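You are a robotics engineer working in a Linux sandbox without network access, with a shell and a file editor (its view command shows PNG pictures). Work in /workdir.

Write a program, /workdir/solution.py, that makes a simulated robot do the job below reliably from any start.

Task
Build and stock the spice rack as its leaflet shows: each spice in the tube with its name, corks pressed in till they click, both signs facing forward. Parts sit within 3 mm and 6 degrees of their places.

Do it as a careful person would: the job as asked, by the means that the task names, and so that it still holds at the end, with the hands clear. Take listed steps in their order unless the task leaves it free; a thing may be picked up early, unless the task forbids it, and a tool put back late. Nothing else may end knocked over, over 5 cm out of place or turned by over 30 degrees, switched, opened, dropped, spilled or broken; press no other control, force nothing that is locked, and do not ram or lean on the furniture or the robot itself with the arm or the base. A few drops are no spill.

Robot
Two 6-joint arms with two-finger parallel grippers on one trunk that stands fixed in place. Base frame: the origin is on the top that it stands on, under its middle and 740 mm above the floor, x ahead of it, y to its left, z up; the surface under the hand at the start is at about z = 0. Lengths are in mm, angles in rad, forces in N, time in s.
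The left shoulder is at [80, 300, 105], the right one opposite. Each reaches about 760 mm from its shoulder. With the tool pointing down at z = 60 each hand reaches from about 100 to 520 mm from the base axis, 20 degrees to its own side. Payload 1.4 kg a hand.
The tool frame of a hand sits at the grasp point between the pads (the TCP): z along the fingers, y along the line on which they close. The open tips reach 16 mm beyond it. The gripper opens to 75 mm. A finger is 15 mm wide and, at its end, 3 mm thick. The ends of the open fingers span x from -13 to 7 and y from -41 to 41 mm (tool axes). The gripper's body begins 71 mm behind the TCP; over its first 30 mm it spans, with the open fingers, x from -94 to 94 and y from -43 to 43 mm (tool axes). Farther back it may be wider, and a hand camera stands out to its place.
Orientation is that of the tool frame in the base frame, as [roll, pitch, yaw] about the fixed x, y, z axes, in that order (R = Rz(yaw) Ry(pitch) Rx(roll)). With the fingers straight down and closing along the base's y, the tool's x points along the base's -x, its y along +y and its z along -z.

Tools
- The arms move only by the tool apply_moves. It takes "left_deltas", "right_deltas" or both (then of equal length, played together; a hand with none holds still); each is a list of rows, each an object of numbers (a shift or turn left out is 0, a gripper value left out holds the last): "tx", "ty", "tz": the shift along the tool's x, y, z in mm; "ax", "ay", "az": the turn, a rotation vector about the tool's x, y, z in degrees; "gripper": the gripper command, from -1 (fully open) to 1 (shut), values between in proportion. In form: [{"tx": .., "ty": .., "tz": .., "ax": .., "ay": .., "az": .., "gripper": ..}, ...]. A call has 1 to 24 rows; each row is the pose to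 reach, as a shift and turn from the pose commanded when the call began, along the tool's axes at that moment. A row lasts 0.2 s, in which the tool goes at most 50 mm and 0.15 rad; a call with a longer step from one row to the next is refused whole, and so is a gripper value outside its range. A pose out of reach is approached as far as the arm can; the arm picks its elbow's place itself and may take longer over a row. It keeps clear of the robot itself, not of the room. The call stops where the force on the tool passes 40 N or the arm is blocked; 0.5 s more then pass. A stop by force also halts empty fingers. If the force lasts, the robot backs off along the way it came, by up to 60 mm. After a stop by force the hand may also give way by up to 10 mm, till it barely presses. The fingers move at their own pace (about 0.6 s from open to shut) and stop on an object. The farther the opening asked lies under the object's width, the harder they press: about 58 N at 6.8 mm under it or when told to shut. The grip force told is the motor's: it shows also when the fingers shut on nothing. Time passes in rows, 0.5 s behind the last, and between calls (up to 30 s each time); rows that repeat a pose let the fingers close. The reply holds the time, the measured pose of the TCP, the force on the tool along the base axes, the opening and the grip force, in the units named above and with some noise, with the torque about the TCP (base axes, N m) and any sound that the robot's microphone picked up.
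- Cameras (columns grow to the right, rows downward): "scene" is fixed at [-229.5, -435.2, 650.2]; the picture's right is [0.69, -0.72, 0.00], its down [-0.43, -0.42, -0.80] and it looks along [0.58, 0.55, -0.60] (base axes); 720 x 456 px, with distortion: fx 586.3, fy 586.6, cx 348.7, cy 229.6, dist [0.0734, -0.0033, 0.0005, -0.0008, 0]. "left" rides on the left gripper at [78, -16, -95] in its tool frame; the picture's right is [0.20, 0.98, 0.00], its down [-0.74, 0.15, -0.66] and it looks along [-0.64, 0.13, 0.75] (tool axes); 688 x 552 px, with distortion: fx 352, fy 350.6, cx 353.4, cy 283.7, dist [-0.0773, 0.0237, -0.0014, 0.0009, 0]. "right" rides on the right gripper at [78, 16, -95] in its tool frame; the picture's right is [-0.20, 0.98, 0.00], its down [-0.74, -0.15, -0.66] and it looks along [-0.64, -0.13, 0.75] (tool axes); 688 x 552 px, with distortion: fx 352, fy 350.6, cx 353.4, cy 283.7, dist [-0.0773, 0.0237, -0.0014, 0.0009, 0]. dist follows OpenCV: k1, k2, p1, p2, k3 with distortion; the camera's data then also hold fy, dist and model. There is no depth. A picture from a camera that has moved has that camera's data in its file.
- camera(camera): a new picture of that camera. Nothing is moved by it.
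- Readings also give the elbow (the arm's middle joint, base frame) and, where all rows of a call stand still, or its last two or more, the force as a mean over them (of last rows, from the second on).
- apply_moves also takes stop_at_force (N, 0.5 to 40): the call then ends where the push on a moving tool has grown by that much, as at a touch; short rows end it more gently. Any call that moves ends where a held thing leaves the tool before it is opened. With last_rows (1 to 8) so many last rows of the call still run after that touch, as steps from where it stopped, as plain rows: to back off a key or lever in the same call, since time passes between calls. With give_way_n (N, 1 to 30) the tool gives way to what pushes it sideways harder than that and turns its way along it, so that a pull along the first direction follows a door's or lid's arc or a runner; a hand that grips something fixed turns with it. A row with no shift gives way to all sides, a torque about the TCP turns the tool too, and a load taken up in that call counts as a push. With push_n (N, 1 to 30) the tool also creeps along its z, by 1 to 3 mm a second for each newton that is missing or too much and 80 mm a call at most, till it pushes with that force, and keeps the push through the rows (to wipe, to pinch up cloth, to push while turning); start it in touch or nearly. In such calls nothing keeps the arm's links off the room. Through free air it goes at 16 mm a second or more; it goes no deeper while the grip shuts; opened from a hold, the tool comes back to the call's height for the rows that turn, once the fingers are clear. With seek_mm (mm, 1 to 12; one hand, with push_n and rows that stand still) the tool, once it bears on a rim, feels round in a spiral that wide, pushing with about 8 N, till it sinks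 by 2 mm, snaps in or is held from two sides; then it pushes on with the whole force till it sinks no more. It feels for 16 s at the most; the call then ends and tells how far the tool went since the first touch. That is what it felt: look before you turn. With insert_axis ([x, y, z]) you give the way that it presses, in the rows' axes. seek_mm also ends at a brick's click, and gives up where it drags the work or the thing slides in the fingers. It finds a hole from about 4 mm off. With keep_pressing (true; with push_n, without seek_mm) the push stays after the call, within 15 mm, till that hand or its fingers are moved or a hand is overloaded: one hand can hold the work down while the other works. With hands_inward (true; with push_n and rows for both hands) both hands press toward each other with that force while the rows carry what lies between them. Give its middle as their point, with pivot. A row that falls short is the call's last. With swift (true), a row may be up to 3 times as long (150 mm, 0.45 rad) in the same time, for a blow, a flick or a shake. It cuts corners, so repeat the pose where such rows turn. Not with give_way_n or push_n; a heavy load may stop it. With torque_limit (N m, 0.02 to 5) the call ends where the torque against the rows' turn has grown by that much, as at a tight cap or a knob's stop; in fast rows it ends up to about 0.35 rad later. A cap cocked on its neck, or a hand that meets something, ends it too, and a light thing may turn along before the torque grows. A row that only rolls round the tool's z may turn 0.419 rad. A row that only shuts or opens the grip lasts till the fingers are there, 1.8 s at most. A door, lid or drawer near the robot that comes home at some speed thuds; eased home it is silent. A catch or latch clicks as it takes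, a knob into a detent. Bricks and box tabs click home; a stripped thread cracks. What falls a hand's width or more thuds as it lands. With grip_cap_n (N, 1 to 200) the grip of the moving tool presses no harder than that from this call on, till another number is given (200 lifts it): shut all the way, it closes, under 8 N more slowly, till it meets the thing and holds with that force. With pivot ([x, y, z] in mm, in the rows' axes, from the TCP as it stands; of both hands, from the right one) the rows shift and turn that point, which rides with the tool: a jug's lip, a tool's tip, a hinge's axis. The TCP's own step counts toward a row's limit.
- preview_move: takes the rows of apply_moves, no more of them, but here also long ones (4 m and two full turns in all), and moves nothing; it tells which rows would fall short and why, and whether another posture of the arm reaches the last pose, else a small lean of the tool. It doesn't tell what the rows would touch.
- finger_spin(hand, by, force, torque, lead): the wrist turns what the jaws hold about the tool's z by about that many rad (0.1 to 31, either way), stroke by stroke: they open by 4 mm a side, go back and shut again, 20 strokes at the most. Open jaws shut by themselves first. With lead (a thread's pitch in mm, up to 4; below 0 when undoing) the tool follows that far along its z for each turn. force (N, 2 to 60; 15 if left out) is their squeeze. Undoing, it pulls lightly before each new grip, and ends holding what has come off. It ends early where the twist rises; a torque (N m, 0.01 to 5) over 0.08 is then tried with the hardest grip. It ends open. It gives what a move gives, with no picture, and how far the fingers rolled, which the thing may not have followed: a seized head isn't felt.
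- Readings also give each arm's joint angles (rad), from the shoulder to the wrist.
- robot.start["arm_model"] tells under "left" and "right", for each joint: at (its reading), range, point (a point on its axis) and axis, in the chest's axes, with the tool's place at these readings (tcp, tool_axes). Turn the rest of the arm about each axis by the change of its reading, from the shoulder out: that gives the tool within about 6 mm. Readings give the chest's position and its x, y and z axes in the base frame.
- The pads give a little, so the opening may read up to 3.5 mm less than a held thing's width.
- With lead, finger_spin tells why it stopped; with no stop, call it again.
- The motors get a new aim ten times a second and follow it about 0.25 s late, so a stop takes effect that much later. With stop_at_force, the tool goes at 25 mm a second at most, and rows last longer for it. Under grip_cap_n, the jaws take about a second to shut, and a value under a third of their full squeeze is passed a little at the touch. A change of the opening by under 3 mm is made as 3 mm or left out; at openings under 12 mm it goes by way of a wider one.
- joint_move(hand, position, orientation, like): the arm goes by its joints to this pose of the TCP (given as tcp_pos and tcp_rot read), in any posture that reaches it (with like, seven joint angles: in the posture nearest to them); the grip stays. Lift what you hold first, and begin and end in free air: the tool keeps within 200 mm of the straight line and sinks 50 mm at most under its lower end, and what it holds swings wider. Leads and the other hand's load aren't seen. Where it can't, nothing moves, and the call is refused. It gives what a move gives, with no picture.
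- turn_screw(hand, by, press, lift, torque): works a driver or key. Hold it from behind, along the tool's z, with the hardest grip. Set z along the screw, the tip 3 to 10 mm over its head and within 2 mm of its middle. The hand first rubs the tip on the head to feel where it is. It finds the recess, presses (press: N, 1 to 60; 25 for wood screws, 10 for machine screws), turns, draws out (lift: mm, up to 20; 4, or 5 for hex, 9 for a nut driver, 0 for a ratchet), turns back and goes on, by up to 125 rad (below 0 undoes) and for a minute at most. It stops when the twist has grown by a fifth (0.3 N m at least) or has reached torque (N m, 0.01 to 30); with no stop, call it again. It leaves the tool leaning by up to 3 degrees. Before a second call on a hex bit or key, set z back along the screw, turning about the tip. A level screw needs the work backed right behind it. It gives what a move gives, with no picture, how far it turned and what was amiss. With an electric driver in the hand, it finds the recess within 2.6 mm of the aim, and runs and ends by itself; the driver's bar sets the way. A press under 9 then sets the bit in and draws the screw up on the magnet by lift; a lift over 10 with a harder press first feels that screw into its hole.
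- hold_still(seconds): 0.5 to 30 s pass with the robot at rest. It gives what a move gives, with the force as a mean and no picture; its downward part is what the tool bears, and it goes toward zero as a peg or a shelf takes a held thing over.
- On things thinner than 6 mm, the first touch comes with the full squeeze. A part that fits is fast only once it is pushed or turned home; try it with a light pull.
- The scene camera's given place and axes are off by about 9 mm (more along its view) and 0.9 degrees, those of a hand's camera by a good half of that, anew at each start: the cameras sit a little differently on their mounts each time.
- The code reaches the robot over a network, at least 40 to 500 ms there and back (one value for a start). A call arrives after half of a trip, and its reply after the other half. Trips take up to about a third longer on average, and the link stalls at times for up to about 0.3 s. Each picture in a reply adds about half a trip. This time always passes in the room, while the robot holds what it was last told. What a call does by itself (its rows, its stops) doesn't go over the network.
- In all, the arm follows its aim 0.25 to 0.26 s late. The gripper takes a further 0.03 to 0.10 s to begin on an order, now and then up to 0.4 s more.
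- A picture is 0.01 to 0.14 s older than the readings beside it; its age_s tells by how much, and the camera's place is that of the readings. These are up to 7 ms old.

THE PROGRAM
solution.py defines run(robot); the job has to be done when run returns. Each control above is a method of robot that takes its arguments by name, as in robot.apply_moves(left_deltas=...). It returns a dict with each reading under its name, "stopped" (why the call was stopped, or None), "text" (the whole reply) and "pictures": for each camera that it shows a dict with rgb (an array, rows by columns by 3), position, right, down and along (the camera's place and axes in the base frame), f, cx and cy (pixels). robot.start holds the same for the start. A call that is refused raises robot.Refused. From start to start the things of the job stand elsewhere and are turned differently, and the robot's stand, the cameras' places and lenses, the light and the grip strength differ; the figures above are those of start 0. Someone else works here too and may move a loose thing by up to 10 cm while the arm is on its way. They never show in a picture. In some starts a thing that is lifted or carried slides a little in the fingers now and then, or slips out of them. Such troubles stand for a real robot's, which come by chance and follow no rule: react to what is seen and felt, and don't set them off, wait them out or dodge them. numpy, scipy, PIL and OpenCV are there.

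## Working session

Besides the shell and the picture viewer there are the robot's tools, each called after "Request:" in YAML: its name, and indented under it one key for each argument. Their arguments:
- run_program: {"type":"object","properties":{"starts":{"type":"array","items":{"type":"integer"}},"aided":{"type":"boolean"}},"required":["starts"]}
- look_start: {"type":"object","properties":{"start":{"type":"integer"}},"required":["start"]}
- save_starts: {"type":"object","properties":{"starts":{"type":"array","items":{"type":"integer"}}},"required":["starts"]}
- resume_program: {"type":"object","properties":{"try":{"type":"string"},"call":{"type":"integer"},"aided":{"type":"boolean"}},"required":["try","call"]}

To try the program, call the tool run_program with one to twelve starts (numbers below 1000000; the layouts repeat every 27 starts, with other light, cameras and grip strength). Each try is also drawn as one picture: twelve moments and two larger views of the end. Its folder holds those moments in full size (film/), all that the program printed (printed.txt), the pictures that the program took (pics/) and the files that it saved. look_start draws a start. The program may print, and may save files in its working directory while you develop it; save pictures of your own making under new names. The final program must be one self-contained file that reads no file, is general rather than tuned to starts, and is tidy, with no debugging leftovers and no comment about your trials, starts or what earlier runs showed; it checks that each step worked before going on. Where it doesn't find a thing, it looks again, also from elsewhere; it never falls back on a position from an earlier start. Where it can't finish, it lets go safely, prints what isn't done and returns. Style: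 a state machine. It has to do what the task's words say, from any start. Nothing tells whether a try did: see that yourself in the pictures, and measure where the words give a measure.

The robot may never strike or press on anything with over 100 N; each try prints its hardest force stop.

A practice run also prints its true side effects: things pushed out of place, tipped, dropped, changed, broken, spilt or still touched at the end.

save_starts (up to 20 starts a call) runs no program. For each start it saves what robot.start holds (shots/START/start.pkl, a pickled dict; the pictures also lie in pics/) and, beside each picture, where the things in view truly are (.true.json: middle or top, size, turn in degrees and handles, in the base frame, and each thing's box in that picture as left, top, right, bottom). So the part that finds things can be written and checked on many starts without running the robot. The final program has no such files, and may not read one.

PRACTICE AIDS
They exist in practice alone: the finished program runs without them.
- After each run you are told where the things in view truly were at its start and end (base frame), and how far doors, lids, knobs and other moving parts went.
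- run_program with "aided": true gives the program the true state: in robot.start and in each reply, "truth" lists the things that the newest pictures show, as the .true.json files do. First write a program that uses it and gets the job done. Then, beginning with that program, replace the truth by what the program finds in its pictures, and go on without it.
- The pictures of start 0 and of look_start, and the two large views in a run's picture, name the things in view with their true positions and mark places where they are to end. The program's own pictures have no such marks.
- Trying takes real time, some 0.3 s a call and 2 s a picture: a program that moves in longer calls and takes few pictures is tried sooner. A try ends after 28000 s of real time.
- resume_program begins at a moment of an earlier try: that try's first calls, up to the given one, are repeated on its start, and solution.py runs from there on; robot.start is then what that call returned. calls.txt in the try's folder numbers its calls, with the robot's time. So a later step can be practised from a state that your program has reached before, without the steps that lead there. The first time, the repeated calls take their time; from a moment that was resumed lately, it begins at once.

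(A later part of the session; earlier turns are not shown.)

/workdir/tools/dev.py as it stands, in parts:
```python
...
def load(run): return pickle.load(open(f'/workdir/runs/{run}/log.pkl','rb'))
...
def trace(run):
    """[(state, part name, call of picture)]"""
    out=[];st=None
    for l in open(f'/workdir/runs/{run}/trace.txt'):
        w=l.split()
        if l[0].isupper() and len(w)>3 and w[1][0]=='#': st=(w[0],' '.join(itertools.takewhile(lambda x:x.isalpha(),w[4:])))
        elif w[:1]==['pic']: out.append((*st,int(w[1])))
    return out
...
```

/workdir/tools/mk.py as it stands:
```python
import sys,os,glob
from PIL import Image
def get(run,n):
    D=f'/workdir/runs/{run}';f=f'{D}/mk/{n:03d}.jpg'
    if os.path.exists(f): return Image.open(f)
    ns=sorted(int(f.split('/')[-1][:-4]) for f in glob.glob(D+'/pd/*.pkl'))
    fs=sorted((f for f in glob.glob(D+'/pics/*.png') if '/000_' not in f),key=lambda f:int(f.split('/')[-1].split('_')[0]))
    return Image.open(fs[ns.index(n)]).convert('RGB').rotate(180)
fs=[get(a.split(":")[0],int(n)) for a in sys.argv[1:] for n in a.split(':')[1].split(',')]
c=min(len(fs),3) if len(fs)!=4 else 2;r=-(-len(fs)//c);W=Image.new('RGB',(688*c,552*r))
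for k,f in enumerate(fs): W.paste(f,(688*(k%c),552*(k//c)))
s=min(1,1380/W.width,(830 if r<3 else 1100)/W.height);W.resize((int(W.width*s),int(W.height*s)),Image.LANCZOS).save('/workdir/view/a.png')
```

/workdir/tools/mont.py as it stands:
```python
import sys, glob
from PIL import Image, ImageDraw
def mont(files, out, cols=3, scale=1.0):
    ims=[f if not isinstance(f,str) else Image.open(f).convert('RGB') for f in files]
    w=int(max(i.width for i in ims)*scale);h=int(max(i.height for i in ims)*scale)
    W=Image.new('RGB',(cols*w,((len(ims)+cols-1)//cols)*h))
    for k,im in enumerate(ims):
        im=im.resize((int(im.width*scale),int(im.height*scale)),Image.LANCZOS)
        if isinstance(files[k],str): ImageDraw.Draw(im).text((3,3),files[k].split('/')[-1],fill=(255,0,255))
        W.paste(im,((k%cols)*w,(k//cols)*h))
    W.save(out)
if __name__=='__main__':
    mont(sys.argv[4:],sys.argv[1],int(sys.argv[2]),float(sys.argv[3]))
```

View /workdir/runs/040_start128/film.png

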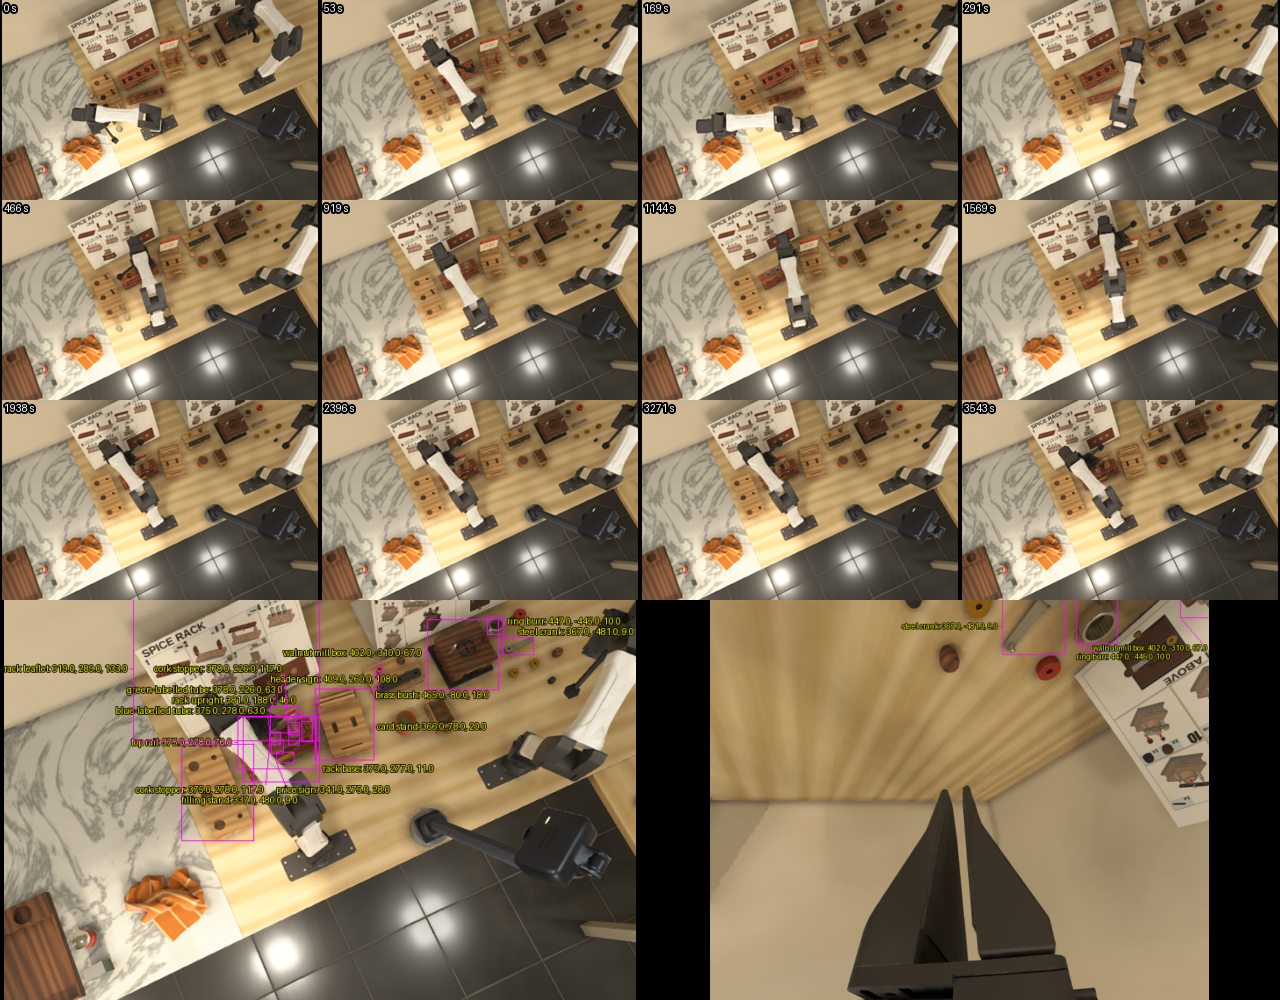

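```bash
cd /workdir && cat > /tmp/a.py <<'E'
from dev import *
run='040_start128'
for n in (507,513,518,522,526,528,532,541,543,547,556,558,562,572,574,576,580,589,591,604,619,701):
    d=pickle.load(open(f'/workdir/runs/{run}/pd/%03d.pkl'%n,'rb'))
    print(n,[(t['name'][:6],t['centre'],t['yaw'],t['size']) for t in d['truth'] if t['name'] in('header sign','rack base')])
E
tools/py /tmp/a.py; python tools/mk.py 040_start128:522,526,528,541,572,589
```

```text
507 [('rack b', [377.0, 279.0, 11.0], -86.0, [216.0, 92.0, 22.0]), ('header', [435.0, 69.0, 90.0], -97.0, [100.0, 3.0, 170.0])]
513 [('rack b', [377.0, 279.0, 11.0], -86.0, [216.0, 92.0, 22.0]), ('header', [435.0, 69.0, 90.0], -97.0, [100.0, 3.0, 170.0])]
518 [('rack b', [377.0, 279.0, 11.0], -86.0, [216.0, 92.0, 22.0]), ('header', [435.0, 69.0, 90.0], -97.0, [100.0, 3.0, 170.0])]
522 [('rack b', [377.0, 279.0, 11.0], -86.0, [216.0, 92.0, 22.0]), ('header', [435.0, 69.0, 90.0], -97.0, [100.0, 3.0, 170.0])]
526 [('rack b', [377.0, 279.0, 11.0], -86.0, [216.0, 92.0, 22.0]), ('header', [435.0, 69.0, 134.0], -97.0, [100.0, 3.0, 170.0])]
528 [('rack b', [377.0, 279.0, 11.0], -86.0, [216.0, 92.0, 22.0]), ('header', [414.0, 283.0, 118.0], -86.0, [100.0, 3.0, 170.0])]
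532 [('rack b', [377.0, 279.0, 11.0], -86.0, [216.0, 92.0, 22.0]), ('header', [409.0, 276.0, 115.0], -86.0, [100.0, 3.0, 170.0])]
541 [('rack b', [377.0, 279.0, 11.0], -86.0, [216.0, 92.0, 22.0]), ('header', [412.0, 275.0, 106.0], -86.0, [100.0, 3.0, 170.0])]
543 [('rack b', [377.0, 279.0, 11.0], -86.0, [216.0, 92.0, 22.0]), ('header', [410.0, 278.0, 110.0], -86.0, [100.0, 3.0, 170.0])]
547 [('rack b', [377.0, 279.0, 11.0], -86.0, [216.0, 92.0, 22.0]), ('header', [409.0, 275.0, 112.0], -87.0, [100.0, 3.0, 170.0])]
556 [('rack b', [377.0, 279.0, 11.0], -86.0, [216.0, 92.0, 22.0]), ('header', [409.0, 273.0, 107.0], -86.0, [100.0, 3.0, 170.0])]
558 [('rack b', [377.0, 279.0, 11.0], -86.0, [216.0, 92.0, 22.0]), ('header', [410.0, 275.0, 110.0], -86.0, [100.0, 3.0, 170.0])]
562 [('rack b', [377.0, 279.0, 11.0], -86.0, [216.0, 92.0, 22.0]), ('header', [410.0, 277.0, 112.0], -86.0, [100.0, 3.0, 170.0])]
572 [('rack b', [377.0, 279.0, 11.0], -86.0, [216.0, 92.0, 22.0]), ('header', [412.0, 280.0, 95.0], -86.0, [100.0, 3.0, 170.0])]
574 [('rack b', [377.0, 279.0, 11.0], -86.0, [216.0, 92.0, 22.0]), ('header', [411.0, 279.0, 104.0], -86.0, [100.0, 3.0, 170.0])]
576 [('rack b', [377.0, 279.0, 11.0], -86.0, [216.0, 92.0, 22.0]), ('header', [411.0, 279.0, 104.0], -86.0, [100.0, 3.0, 170.0])]
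580 [('rack b', [377.0, 279.0, 11.0], -86.0, [216.0, 92.0, 22.0]), ('header', [411.0, 275.0, 107.0], -86.0, [100.0, 3.0, 170.0])]
589 [('rack b', [377.0, 279.0, 11.0], -86.0, [216.0, 92.0, 22.0]), ('header', [410.0, 278.0, 96.0], -86.0, [100.0, 3.0, 170.0])]
591 [('rack b', [377.0, 279.0, 11.0], -86.0, [216.0, 92.0, 22.0]), ('header', [410.0, 278.0, 102.0], -86.0, [100.0, 3.0, 170.0])]
604 [('rack b', [377.0, 279.0, 11.0], -86.0, [216.0, 92.0, 22.0]), ('header', [410.0, 278.0, 97.0], -86.0, [100.0, 3.0, 170.0])]
619 [('rack b', [377.0, 279.0, 11.0], -86.0, [216.0, 92.0, 22.0]), ('header', [410.0, 278.0, 96.0], -86.0, [100.0, 3.0, 170.0])]
701 [('rack b', [376.0, 278.0, 11.0], -86.0, [216.0, 92.0, 22.0]), ('header', [410.0, 278.0, 97.0], -86.0, [100.0, 3.0, 170.0])]
```

View /workdir/view/a.png

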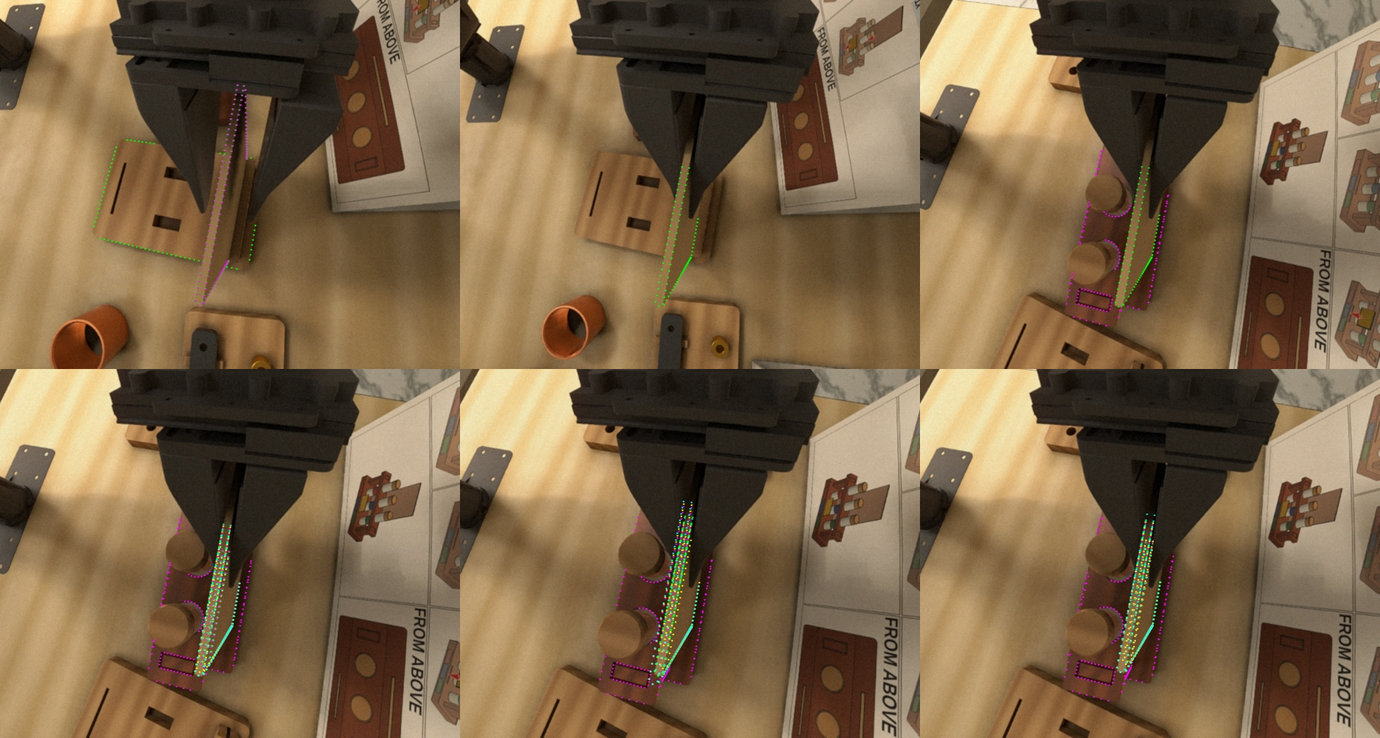

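```bash
cd /workdir && cat > /tmp/pk.py <<'E'
import re,glob,sys,collections
for run in sys.argv[1:]:
    D=collections.defaultdict(list)
    for f in sorted(glob.glob(f'/workdir/runs/{run}_*/trace.txt')):
        n=collections.Counter()
        for l in open(f):
            m=re.match(r'AIM #\d+ t\d+ r\d+ (.*) (\d+)$',l.strip())
            if m: n[m[1]]+=1
        for k,v in n.items(): D[k].append(v)
    print(run)
    for k,v in D.items(): print('  ',k,v)
E
python /tmp/pk.py 033 040; V=1 python tools/sp2.py 040; python tools/hdr.py 040; cat tools/hdr.py
```

```text
033
   left upright [3, 1, 1, 1, 1, 1, 1, 1, 1, 1, 1]
   right upright [1, 1, 1, 1, 1, 1, 1, 1, 1, 1, 1]
   top rail [1, 1, 1, 1, 1, 1, 1, 1, 1, 1, 1]
   red tube [1, 8, 1, 1, 1, 1, 1, 1, 1, 1, 1]
   blue tube [1, 1, 1, 1, 1, 1, 1, 1, 1, 1, 1]
   green tube [1, 1, 1, 1, 1, 1, 1, 1, 2, 1, 1]
   cinnamon [1, 1, 1, 1, 1, 1, 1, 1, 1, 1, 1]
   vanilla [1, 1, 1, 1, 1, 1, 1, 1, 1, 1, 1]
   lemongrass [1, 1, 1, 1, 1, 1, 1, 1, 1, 1, 1]
   cork of the blue tube [1, 1, 3, 1, 1, 1, 1, 1, 3, 1, 1]
   cork of the green tube [1, 1, 1, 1, 1, 1, 1, 1, 1, 1, 1]
   cork of the red tube [1, 1, 1, 1, 1, 2, 1, 3, 1, 1, 1]
   price sign [2, 1, 1, 1, 1, 1, 4, 1, 1, 1, 1]
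   header sign [1, 1, 1, 1, 1, 1, 1, 2, 1, 1, 1]
040
   left upright [1, 1, 1, 1, 1, 1, 1, 1, 1, 1, 1, 1]
   right upright [1, 1, 1, 3, 1, 3, 1, 1, 1, 1, 1, 1]
   top rail [1, 1, 1, 1, 1, 1, 1, 1, 1, 1, 1, 1]
   red tube [1, 1, 1, 1, 1, 1, 1, 1, 1, 1, 1, 1]
   blue tube [1, 1, 1, 1, 1, 1, 1, 1, 1, 1, 1, 1]
   green tube [1, 1, 1, 1, 1, 1, 1, 1, 1, 1, 1, 1]
   cinnamon [1, 1, 1, 1, 1, 1, 1, 1, 1, 1, 1, 1]
   vanilla [1, 1, 1, 1, 1, 1, 1, 1, 1, 1, 1, 1]
   lemongrass [1, 1, 1, 1, 1, 1, 1, 1, 1, 1, 1, 1]
   cork of the red tube [1, 1, 1, 1, 1, 1, 1, 1, 1, 1, 1, 2]
   cork of the blue tube [1, 1, 1, 1, 1, 1, 1, 1, 1, 1, 1, 3]
   cork of the green tube [1, 1, 1, 1, 1, 1, 1, 2, 1, 1, 1]
   price sign [2, 1, 1, 1, 1, 1, 1, 1, 1, 1, 1]
   header sign [1, 1, 38, 1, 1, 1, 1, 1, 1, 1, 1]
040_start100 | c -0,-0/0 -0,-0/0 0,1/0 | v -0,-1/0 0,0/0 -1,-1/0 | l -0,-1/0 -0,1/0 -1,0/0
040_start103 | c -1,-1/0 0,-1/0 0,-1/0 | v -1,-0/0 0,-1/0 -1,-0/0 | l -0,-1/0 1,1/0 0,0/0
040_start128 | c -0,-1/0 -0,0/0 -0,0/0 | v -1,1/0 -1,-0/0 -1,1/0 | l -2,-0/0 -1,-1/0 -1,-1/0
040_start138 | c -0,-0/0 -1,-1/0 -1,-1/0 | v 0,0/0 1,-0/0 1,-1/0 | l 0,-1/0 -1,0/0 0,0/0
040_start141 | c -1,-2/0 0,-1/0 0,-1/0 | v 1,-0/0 1,-0/0 1,-0/0 | l -2,-1/0 -2,0/0 -3,0/0
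040_start149 | c 0,-0/0 -0,-1/0 -0,-1/0 | v 0,-1/0 0,-1/0 0,-1/0 | l 0,-1/0 -1,2/0 -2,2/0
040_start153 | c -1,-1/0 -1,-1/0 -1,-1/0 | v 0,0/0 0,0/0 0,0/0 | l 1,-1/0 1,-0/0 1,-0/0
040_start216 | c 0,-0/0 1,1/0 1,1/0 | v 2,0/1 3,1/1 3,1/0 | l -0,2/0 0,1/0 0,1/0
040_start219 | c -1,1/0 -1,0/0 -1,0/0 | v -1,1/0 0,1/0 1,-0/0 | l -1,0/0 -2,1/0 -2,2/0
040_start228 | c -0,1/0 -1,0/0 -1,0/0 | v -1,0/0 -2,1/0 -3,0/0 | l 1,-1/0 -0,-0/0 -0,-0/0
040_start230 | c 1,-2/0 0,-0/0 0,-0/0 | v 0,-1/0 0,-3/0 0,-3/0 | l -1,-1/0 -0,-0/0 -0,-0/0
040_start97 | c -1,-2/0 -1,-0/0 -1,-0/0 | v -0,-1/0 -0,-1/0 -0,-1/0 | l 2,-0/0 2,-0/0 2,-0/0
cinnamon 12 mean [ -0.4  -0.6 158.5   0.   -0.4  -0.3  99.5   0.   -0.4  -0.2  54.    0. ] 
   sd [0.6 1.  0.8 0.  0.6 0.7 1.  0.  0.6 0.8 0.  0. ] drop [0.  0.1] [0.1 0.4] >3: 0.0
vanilla 12 mean [ -0.1  -0.2 160.5   0.1   0.2  -0.3  97.3   0.1   0.   -0.4  56.    0. ] 
   sd [0.9 0.8 1.3 0.3 1.1 1.1 1.3 0.3 1.4 1.  0.  0. ] drop [-0.2 -0.2] [0.5 0.6] >3: 0.08
lemongrass 12 mean [ -0.2  -0.5 160.5   0.   -0.2   0.3  98.    0.   -0.4   0.3  56.    0. ] 
   sd [0.9 0.8 1.1 0.  1.  0.8 0.7 0.  1.2 0.9 0.  0. ] drop [-0.2 -0. ] [0.6 0.4] >3: 0.08
040_start100 b-1.7[-1.0/1] j-1.6[-1.0/1] j-1.2[-1.0/1] j-1.0[-1.0/1] j-3.7[-1.0/1]
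040_start103 b-1.7[-1.1/1] j-2.1[-1.1/1] j-1.9[-1.1/1] j-2.5[-1.1/1] j-0.7[-1.1/1]
040_start128 
040_start138 b-1.5[-1.3/1] j-1.4[-1.3/1] j-2.5[-1.3/1] j-2.6[-1.3/1] j-2.6[-1.3/1]
040_start141 b-2.1[-3.3/2] b-2.0[-2.4/2] j-2.5[-2.4/2] j-3.6[-2.4/2] j-4.4[-2.4/2] j-3.6[-2.4/2]
040_start149 b-2.5[-3.0/2] b-3.7[-4.0/2] b-2.2[-2.0/1] b-3.7[-4.0/3] b-2.5[-3.0/2] b-1.6[-2.0/1] j5.6[-2.0/1] j5.6[-2.0/1] j-5.7[-2.0/1] j-1.8[-2.0/1] j-1.6[-2.0/1]
040_start153 b-1.2[-1.0/1] j-1.1[-1.0/1] j-2.4[-1.0/1] j-0.3[-1.0/1] j-2.3[-1.0/1]
040_start216 
040_start219 b-1.1[-1.5/1] j4.3[-1.5/1] j4.3[-1.5/1] j-2.6[-1.5/1] j-3.1[-1.5/1] j-1.7[-1.5/1]
040_start228 b-1.8[-1.0/1] j-2.0[-1.0/1] j-2.1[-1.0/1] j-4.5[-1.0/1] j4.1[-1.0/1]
040_start230 b-2.3[-3.0/1] b-2.6[-3.0/2] b-1.2[-2.0/1] j6.7[-2.0/1] j6.7[-2.0/1] j-2.2[-2.0/1] j-1.9[-2.0/1] j-1.8[-2.0/1]
040_start97 b-3.1[-3.1/2] b-2.4[-3.0/2] b-2.0[-1.0/1] b-3.2[-2.0/2] b-2.5[-2.0/2] b-2.0[-1.0/1] j-2.0[-1.0/1] j-5.2[-1.0/1] j-5.9[-1.0/1] j-2.6[-1.0/1]
import pickle,glob,sys,re,os
import numpy as np
for run in sorted(sum((glob.glob(f'runs/{a}_start*') for a in sys.argv[1:]),[])):
    if not os.path.exists(run+'/trace.txt'): continue
    L=open(run+'/trace.txt').read().split('\n')
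    out=[];pic=None;on=False
    for l in L:
        m=re.match(r'   pic (\d+)',l)
        if m: pic=int(m[1])
        if l.startswith('BALANCE'): on=True
        m=re.match(r'   lean (bal|jud) (\S+)',l)
        if on and m: last=(m[1],float(m[2]),pic)
        if on and (m and m[1]=='bal' or 'judge:header' in l):
            tr=pickle.load(open(f'{run}/pd/{pic:03d}.pkl','rb'))['truth'] or []
            b=[t for t in tr if t['name']=='rack base'];h=[t for t in tr if t['name']=='header sign']
            s='?'
            if b and h:
                y=np.radians(b[0]['yaw']);d=np.array(h[0]['centre'])-b[0]['centre']
                s='%.1f/%d'%(35-abs(-np.sin(y)*d[0]+np.cos(y)*d[1]),h[0]['tilt'])
            out.append('%s%.1f[%s]'%(last[0][0],last[1],s))
    print(run[5:],' '.join(out))
```

```bash
cd /workdir && cat lib/70_arm.py lib/60_parts.py
```

```text
# ---------------------------------------------------------------------------------------------
# An arm
# ---------------------------------------------------------------------------------------------

MOST_ROWS = 24
SHAKE = np.array([0.6, 1, -1, 0.7, -0.7, 0.6]) * DEG


class Trouble(Exception):
    """A step didn't work."""


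class Stopped(Trouble):
    """The robot ended a move early."""


def floats(values):
    return [float(v) for v in values]


def drawn_back(T, out, up, back, lean):
    """A tool pose that is higher, farther back from the direction out and leaning more (in degrees)."""
    return pose(turn(np.cross(out, Z) * lean * DEG) @ T[:3, :3], T[:3, 3] + up * Z - back * out)


class Arm:
    """Moves an arm to true poses. q holds its joint readings and aim the joint angles that it was last told.

    barred lists the joint angles that it can't take, and shunned those at which the present part gave trouble.
    """

    def __init__(self, robot, hand):
        self.robot, self.hand = robot, hand
        self.heard = ""
        self.note(robot.start)
        self.aim = self.q
        self.bias = np.zeros(6)
        self.anchored = False
        self.barred, self.shunned = [], []
        self.calibration = Calibration(hand, np.eye(4))
        self.last_picture = None

    def note(self, reply):
        R = Rotation.from_euler("xyz", reply[f"{self.hand}_tcp_rot"]).as_matrix()
        self.q = inverse(self.hand, pose(R, reply[f"{self.hand}_tcp_pos"]))
        self.gap = reply[f"{self.hand}_finger_gap"]
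        self.heard += str(reply.get("heard", ""))
        return reply

    def flange(self, q):
        return links(self.hand, q)[-1]

    @property
    def T(self):
        return self.calibration.tool(self.q)

    def angles(self, T):
        q = self.calibration.angles(T)
        if q is None:
            raise Trouble(f"a pose is out of the {self.hand} arm's reach")
        return q

    def anchor(self):
        """Tells the arm to stay where it is, so that its command is known exactly."""
        T, aim = self.flange(self.q), self.q
        side = -SIDE[self.hand]
        like = np.insert(self.q * [side, 1, 1, 1, side, side] + [0, 0, 0, 0, math.pi / 2, 0], 2, 0)
        with contextlib.suppress(self.robot.Refused):
            reply = self.note(self.robot.joint_move(hand=self.hand, position=floats(T[:3, 3]), like=floats(like),
                                                    orientation=floats(Rotation.from_matrix(T[:3, :3]).as_euler("xyz"))))
            self.aim, self.bias, self.anchored = aim, np.zeros(6), not reply["stopped"]

    def rows(self, aims):
        back = inv(self.flange(self.aim))
        steps = (untwist(back @ self.flange(q)) / [1, 1, 1, DEG, DEG, DEG] for q in aims)
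        return [dict(zip(("tx", "ty", "tz", "ax", "ay", "az"), floats(step))) for step in steps]

    def can_reach(self, q, other_parked):
        """Asks whether the arm may go to these joint angles with the other arm parked, and bars them if not."""
        answer = self.robot.preview_move(**{f"{self.hand}_deltas": self.rows(np.linspace(self.aim, q, 7)[1:])})["text"]
        refused = "no clear posture" in answer and (other_parked or "other arm" not in answer)
        if refused:
            self.barred.append(q)
        return not refused

    def play(self, aims, grip=None, **options):
        """Plays one row for each set of joint angles."""
        aims = np.clip(aims, JOINT_LOW, JOINT_HIGH)
        for first in range(0, len(aims), MOST_ROWS):
            some = aims[first:first + MOST_ROWS]
            rows = self.rows(some)
            if grip is not None:
                rows[0]["gripper"] = float(grip)
            reply = self.note(self.robot.apply_moves(**{f"{self.hand}_deltas": rows}, **options))
            self.aim = some[-1]
            fell_short = "short by" in reply["text"]
            if fell_short:
                self.barred.append(self.q)
                self.shunned.append(aims[-1])
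            if fell_short or reply["stopped"]:
                self.aim, self.anchored = self.q, False
                raise Stopped(f"the {self.hand} arm didn't get through: {reply['stopped'] or 'it fell short'}")

    def follow(self, way, pace=0.8):
        """Goes through joint angles, starting and ending gently. If it ends well off its aim, its command is in doubt."""
        way = np.array([self.aim, *(q + self.bias for q in way)])
        fine = np.vstack([way[:1]] + [np.linspace(a, b, 9)[1:] for a, b in zip(way, way[1:])])
        steps = [untwist(inv(self.flange(a)) @ self.flange(b)) for a, b in zip(fine, fine[1:])]
        along = np.r_[0, np.cumsum([max(norm(s[:3]) / 45, norm(s[3:]) / 0.135, 1e-6) for s in steps])] / pace
        n = math.ceil(along[-1]) + 2
        speed = np.minimum(1, np.minimum(np.arange(n) + 1, n - np.arange(n)) / 3)
        marks = np.cumsum(speed) / speed.sum() * along[-1]
        self.play(np.array([np.interp(marks, along, joint) for joint in fine.T]).T)
        self.anchored &= bool(np.abs(self.q - self.aim).max() < 1.6 * DEG)

    def slide(self, T, pace=0.2):
        """Goes along the straight line to a pose."""
        here = self.calibration.tool(self.aim - self.bias)
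        count = 2 + int(norm(T[:3, 3] - here[:3, 3]) / 15)
        self.follow([self.angles(between(here, T, (k + 1) / count)) for k in range(count)], pace)

    def ease(self, T, rows=8, shake=1.2, force=ORIGIN, point=ORIGIN):
        """Goes straight to a pose in so many rows, with a fading shake that frees the joints from their friction.

        With a force, the aims lie as far beyond the pose as makes a point on the tool press with that force.
        """
        end = self.angles(T) + self.bias + force @ jacobian(self.hand, self.q, point) / STIFFNESS
        rows = max(rows, math.ceil(np.abs(end - self.aim).max() / (2.5 * DEG)))
        if rows > 18:
            raise Trouble(f"the {self.hand} arm is too far from where it should be")
        aims = np.linspace(self.aim, end, rows + 1)[1:]
        shake *= np.clip(berth(self.hand, end, self.gap) / 25 - 0.2, 0, 1)
        k = np.arange(MOST_ROWS)
        self.play(aims[np.minimum(k, rows - 1)] + (shake * (-1) ** k * (1 - k / k[-1]))[:, None] * SHAKE)

    def settle(self, T, point=ORIGIN, tolerance=0.5):
        """Brings a point on the tool to where T has it, in free air, and learns the arm's bias on the way."""
        def miss():
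            return norm((apply(T, point) - apply(self.T, point)) * [1, 1, 0.5])

        for attempt in range(3):
            if miss() < tolerance and (attempt or norm(untwist(inv(T) @ self.T)[3:]) < 0.4 * DEG):
                return
            if attempt:
                self.bias = np.clip(self.bias + 0.6 * (self.aim - self.q - self.bias), -1.5 * DEG, 1.5 * DEG)
            self.ease(T)
        if miss() > 4:
            self.shunned.append(self.q)
            self.bias, self.anchored = np.zeros(6), False
            raise Trouble(f"something is in the {self.hand} arm's way")

    def wait(self):
        self.play([self.aim] * 2)

    def open_to(self, gap):
        self.play([self.aim], grip=1 - 2 * gap / OPEN)

    def shut(self, squeeze):
        self.play([self.aim], grip=1, grip_cap_n=squeeze)
        self.wait()

    def snapshot(self):
        return self.robot.camera(camera=self.hand)["pictures"][self.hand]

    def picture(self):
        self.last_picture = Picture(self.snapshot(), self.calibration, self.gap)
        self.q = self.last_picture.q
        return self.last_picture

    def view(self, q):
        """A stand-in for the picture that the camera would take at these joint angles."""
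        self.last_picture.clear_mask()
        view = copy.copy(self.last_picture)
        view.T = self.calibration.camera(q)
        return view

    def rise(self):
        """Goes up and back from where it starts, leaning as its wrist requires."""
        T, out = self.T, rot_z(self.q[0]) @ X
        steps = ((20, 0, 1), (45, 0, 6), (70, 8, 12), (95, 25, 18), (110, 45, 22))
        self.follow([self.angles(drawn_back(T, out, *step)) for step in steps], 0.6)

    def find_camera(self):
        """Finds where the camera sits on the hand, from the fingers at several openings. Returns the fit's support."""
        shots = []
        for gap in (OPEN, OPEN / 2, OPEN / 10):
            self.open_to(gap)
            shots.append((self.snapshot(), self.gap, inv(self.flange(self.q))))
        told = twist(np.mean([untwist(back @ told_pose(data)) for data, _, back in shots], 0))
        self.calibration = Calibration(self.hand, told)
        return fit_mount(self.calibration, [Picture(data, self.calibration, gap) for data, gap, _ in shots])


# ---------------------------------------------------------------------------------------------
# The parts of the job
# ---------------------------------------------------------------------------------------------

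STANDING = np.eye(4)


@dataclass(eq=False)
class Grip:
    """A way to hold a part: the tool's pose in the part's frame. With a skew, the pads aren't square to the part yet."""
    shape: Shape
    tool: np.ndarray
    width: float
    opening: float
    cost: float
    give: float = 4.5
    exit_angles: tuple = (0, 30, -30, 60, -60, 85, -85)
    skew: np.ndarray = None

    def fits(self, gap):
        """Whether the shut fingers stand as far apart as they would on the part."""
        return self.holds(gap) and self.width - self.give < gap < self.width + 2.5

    def holds(self, gap):
        """Whether there is anything between the shut fingers."""
        return gap > min(self.width / 3, 4)

    def as_taken(self, tool):
        """The grip that comes of shutting at this pose: the pads centre the part and square it up."""
        x, _, z, _, tilt, _ = untwist(inv(self.tool) @ tool)
        square = self.tool if self.skew is None else inv(self.skew) @ self.tool
        return replace(self, tool=square @ twist([x, 0, z, 0, tilt, 0]), skew=None)

    def exits(self):
        """The straight moves that take the fingers off the part, in tool axes."""
        found = []
        for way in (rot_y(angle * DEG) @ -Z for angle in self.exit_angles):
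            for distance in range(40, 125, 5):
                tool = self.tool @ pose(None, distance * way)
                if palm_clearance(self.shape, tool) < 8:
                    break
                if self.shape.distance(apply(tool, np.vstack(FINGER_PIECES[:2]))).min() > 10:
                    found.append(distance * way)
                    break
        return found


def make_grip(shape, point, heading, tilt, width, cost, floor=-math.inf, play=9.0, depth=14.0):
    """A grip on a point that lies so deep between the fingers, which reach no lower than floor."""
    R = rot_z(heading * DEG) @ rot_y(math.pi - tilt * DEG)
    T = pose(R, point - R @ [-2, 0, 16 - depth])
    T[2, 3] += max(0.0, floor - apply(T, FINGER_PIECES[0])[:, 2].min())
    return Grip(shape, T, width, min(OPEN, width + 2 * play), cost)


def leaning_grips(shape, point, heading, tilts, best_tilt, width, **options):
    return [make_grip(shape, point, heading, tilt, width, abs(tilt - best_tilt) / 25, **options) for tilt in tilts]


def fallen(shape):
    """The pose of a thing that has fallen over about its y."""
    return pose(rot_y(90 * DEG), (-shape.height / 2, 0, shape.solids[0].half[0]))


def fallen_grips(shape, height, width):
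    """Grips on a fallen thing at so far from its foot. Those that lean towards its top can stand it up again."""
    rest = fallen(shape)
    grips = (make_grip(shape, apply(rest, height * Z), heading, tilt * side, width, 2.5 + abs(tilt - 28) / 25, 0, depth=8)
             for (heading, side), tilt in itertools.product(((0, -1), (180, 1)), range(0, 43, 7)))
    return [replace(grip, tool=inv(rest) @ grip.tool) for grip in grips]


def palm_clearance(shape, tool):
    """How near the palm comes to a part between the fingers."""
    return shape.distance(apply(tool, PALM_SECTION)).min()


def header_grips():
    """Grips by the faces, from above or from a side, each with the fingers as far in as the palm allows."""
    grips = []
    for heading, tilt, off in itertools.product((0, 180), range(-60, 101, 10), (0, 15, 30)):
        places = ((side * off, 0, z) for z in range(95, 165, 5) for side in (1, -1))
        tried = (make_grip(HEADER, p, heading, tilt, 3, off / 15 + abs(tilt) / 40, play=11) for p in places)
        grips += itertools.islice((grip for grip in tried if palm_clearance(HEADER, grip.tool) > 10), 1)
    return grips


@dataclass(eq=False)
class Kind:
    """How a sort of part is handled."""
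    shape: Shape
    grips: list
    turns: int                      # in how many turns about its z it looks alike
    entry: float = 0.0              # how far over its seat it meets the rim
    pushes: tuple = ()              # the forces that are tried to seat it
    drop: float = 0.0               # how far over its seat it is let go
    recession: float = 0.0          # how much farther off its rounded or ragged top makes it look
    squeeze: float = 200.0          # the most that it bears
    rests: tuple = (STANDING,)      # the poses in which it can stay on the table
    reversible: bool = False        # whether its two ends are alike
    leans: tuple = (0.0,)           # how it may lean on its way into a slot or out of one
    cant: float = 0.0               # by how much one corner is lowered to find a slot
    sweep: float = 0.0              # how far that corner is moved to find the slot's end
    doubt: float = 4.0              # how far over its seat it may seem to be when it is home
    play: float = 2.8               # how far off its seat it may look once it has been let go
    slouch: float = 0.0             # how far its middle leans back when it rests in its slot
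    likeness: float = 0.4           # the least share of its edges that a close look has to show
    tint_play: float = 0.35         # how far off its tint may look

    def alike(self, T):
        poses = [T @ pose(rot_z(2 * math.pi * k / self.turns)) for k in range(self.turns)]
        if self.reversible and abs(T[2, 2]) < 0.7:
            poses += [P @ pose(rot_x(math.pi), self.shape.height * Z) for P in poses]
        return poses


def rolling_kind(shape, grips, height, **options):
    """The kind of a round part, which is taken so far from its foot if it has fallen over."""
    return Kind(shape, grips + fallen_grips(shape, height, grips[0].width), 24, rests=(STANDING, fallen(shape)), **options)


def stick_kind(shape, recession):
    floor = shape.height - 20
    grips = leaning_grips(shape, (floor + 12) * Z, 0, range(0, 71, 7), 20, 12, floor=floor, play=11)
    return rolling_kind(shape, grips, floor + 9, entry=101, drop=105 - floor, recession=recession, reversible=True)


def cork_grips():
    """Grips on the cap. To get at a cork by the arm's own foot, some take it farther out, leaning back or sideways too."""
    grips = {tilt: make_grip(CORK, (4.5 * (tilt < -10), 0, 19), 0, tilt, 30, abs(tilt - 14) / 25, 11.5, depth=7)
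             for tilt in range(-42, 50, 7)}
    skews = [pose(rot_x(angle * DEG), 19 * (Z - rot_x(angle * DEG) @ Z)) for angle in (-11, 11)]
    return [*grips.values(), *(replace(grips[tilt], tool=skew @ grips[tilt].tool, cost=3.5, skew=skew)
                               for tilt in (-21, -35) for skew in skews)]


def rail_grips():
    """Grips across the rail, best at its middle. With no room on one side, a finger goes into the middle hole."""
    across = [make_grip(RAIL, (x, 0, 6), 0, tilt, 48, abs(tilt - 5) / 25 + abs(x) / 13, 2, play=11, depth=7)
              for x in (0, -22, 22, -44, 44) for tilt in range(-42, 43, 7)]
    by_wall = [make_grip(RAIL, (min(tilt / 5 - 3, 0), y, 6), 0, tilt, 12.5, 7 + abs(tilt - 21) / 15, 1.5, play=7, depth=5)
               for y in (-18.5, 18.5) for tilt in range(0, 43, 7)]
    return across + [replace(grip, exit_angles=(0,)) for grip in by_wall]


def base_grips():
    """Grips on a wall between two sockets, with a finger in each."""
    grips = (make_grip(BASE, (x, side * (tilt / 6 - 2.5), 15), 90 * side, tilt, 33, abs(tilt) / 10, 12.5, play=7, depth=2)
             for x, side, tilt in itertools.product((-26, 26), (-1, 1), (-8, 0, 8)))
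    return [replace(grip, give=11, exit_angles=(0,)) for grip in grips]


BASE_KIND = Kind(BASE, base_grips(), 1, likeness=0.55)
UPRIGHT_KIND = Kind(UPRIGHT, leaning_grips(UPRIGHT, 48 * Z, 90, range(0, 50, 7), 20, 12, floor=20, play=10)
                    + fallen_grips(UPRIGHT, 49, 46), 2, 11, (12,), rests=(STANDING, fallen(UPRIGHT)), reversible=True)
RAIL_KIND = Kind(RAIL, rail_grips(), 2, 12, (12,), likeness=0.66)
TUBE_KIND = rolling_kind(TUBE, leaning_grips(TUBE, 91 * Z, 0, range(-42, 71, 7), 20, 28, floor=77), 90,
                         entry=72, pushes=(5,), tint_play=0.62)
CORK_KIND = rolling_kind(CORK, cork_grips(), 18, entry=10.5, pushes=(12, 20, 26, 32), tint_play=0.2)
BARK_KIND, PODS_KIND, STALK_KIND = stick_kind(BARK, 0.3), stick_kind(PODS, 1.1), stick_kind(STALK, 2.1)
PRICE_KIND = Kind(PRICE, leaning_grips(PRICE, (0, -5, 31), 90, range(40, 61, 5), 50, 60, floor=18), 1, 12, (3,),
                  squeeze=10, rests=(), cant=6 * DEG, sweep=2)
HEADER_KIND = Kind(HEADER, header_grips(), 1, 12, (4,), rests=(), leans=(0.0, 5 * DEG, -5 * DEG),
                   cant=6 * DEG, sweep=5, doubt=6, play=3.9, slouch=1.5)


@dataclass(eq=False)
class Thing:
    name: str
    shape: Shape
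    T: np.ndarray = None
    last_pose: np.ndarray = None
    last_place: np.ndarray = None

    def middle(self):
        return apply(self.T, self.shape.middle)

    def holds(self, T):
        """Whether a thing at that pose has its foot in this one."""
        return self.T is not None and self.shape.distance(apply(inv(self.T), T[:3, 3])) < 0

    def lose(self):
        self.last_place, self.last_pose, self.T = self.middle(), self.T, None


class Part(Thing):
    """A part of the kit. Its seat is given in the frame of the base, and its host is the part that it goes into.

    It is handled once the fingers have been at it, put in once they have seated it, and fitted once they have let go.
    """

    def __init__(self, name, kind, step, tint, seat=ORIGIN, host=None):
        super().__init__(name, kind.shape)
        self.kind, self.step, self.tint, self.host = kind, step, np.array(tint), host
        self.seat = pose(None, seat)
        self.handled = self.put_in = self.fitted = False

    def expects(self, sighting):
        """How much a sighting gains or loses by how likely it is that the lost part is there, and lies that way."""
        if self.last_place is None:
            return 0.0
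        fell = not stands_upright(sighting.T) and not self.handled
        return np.interp(norm((sighting.middle - self.last_place)[:2]), (120, 300), (0.08, -0.08)) - 0.1 * fell


class Stand(Thing):
    """A block in which parts wait. It has places for them by their steps."""

    def __init__(self, name, shape, places):
        super().__init__(name, shape)
        self.places = places


def kit():
    """The parts, with their steps in the leaflet and their tints."""
    base = Part("rack base", BASE_KIND, 1, (-0.54, -0.94))
    uprights = [Part(f"{side} upright", UPRIGHT_KIND, 2, (-0.50, -1.01), (x, 0, 11), base)
                for side, x in (("left", -MORTISE_X), ("right", MORTISE_X))]
    rail = Part("top rail", RAIL_KIND, 3, (-0.39, -0.76), (0, 0, 70), base)
    bands = {"red": (-0.64, -1.01), "blue": (0.08, 0.28), "green": (0.08, -0.47)}
    tubes = [Part(f"{colour} tube", TUBE_KIND, 4, tint, (x, 0, 10), rail) for (colour, tint), x in zip(bands.items(), SOCKET_X)]
    sticks = (("cinnamon", BARK_KIND, (-0.51, -0.97)), ("vanilla", PODS_KIND, (-0.29, -0.69)),
              ("lemongrass", STALK_KIND, (-0.11, -0.76)))
    spices = [Part(name, kind, 5, tint, tube.seat[:3, 3] + 4 * Z, tube) for (name, kind, tint), tube in zip(sticks, tubes)]
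    corks = [Part(f"cork of the {tube.name}", CORK_KIND, 6, (-0.31, -0.76), tube.seat[:3, 3] + 94.5 * Z, tube) for tube in tubes]
    signs = [Part("price sign", PRICE_KIND, 7, (-0.28, -0.90), (0, -SLOT_Y, 10), base),
             Part("header sign", HEADER_KIND, 7.5, (-0.17, -0.42), (0, SLOT_Y, 10), base)]
    return [base, *uprights, rail, *tubes, *spices, *corks, *signs]


def stands():
    return [Stand("card stand", CARD_STAND, {2: [(-28, -5, 6), (28, -5, 6)], 7: [(0, -72, 5)], 7.5: [(0, 69, 5)]}),
            Stand("filling stand", FILLING_STAND, {step: [(x, y, 5) for y in (-90, 0, 90)] for step, x in ((4, -30), (5, 31))})]
```

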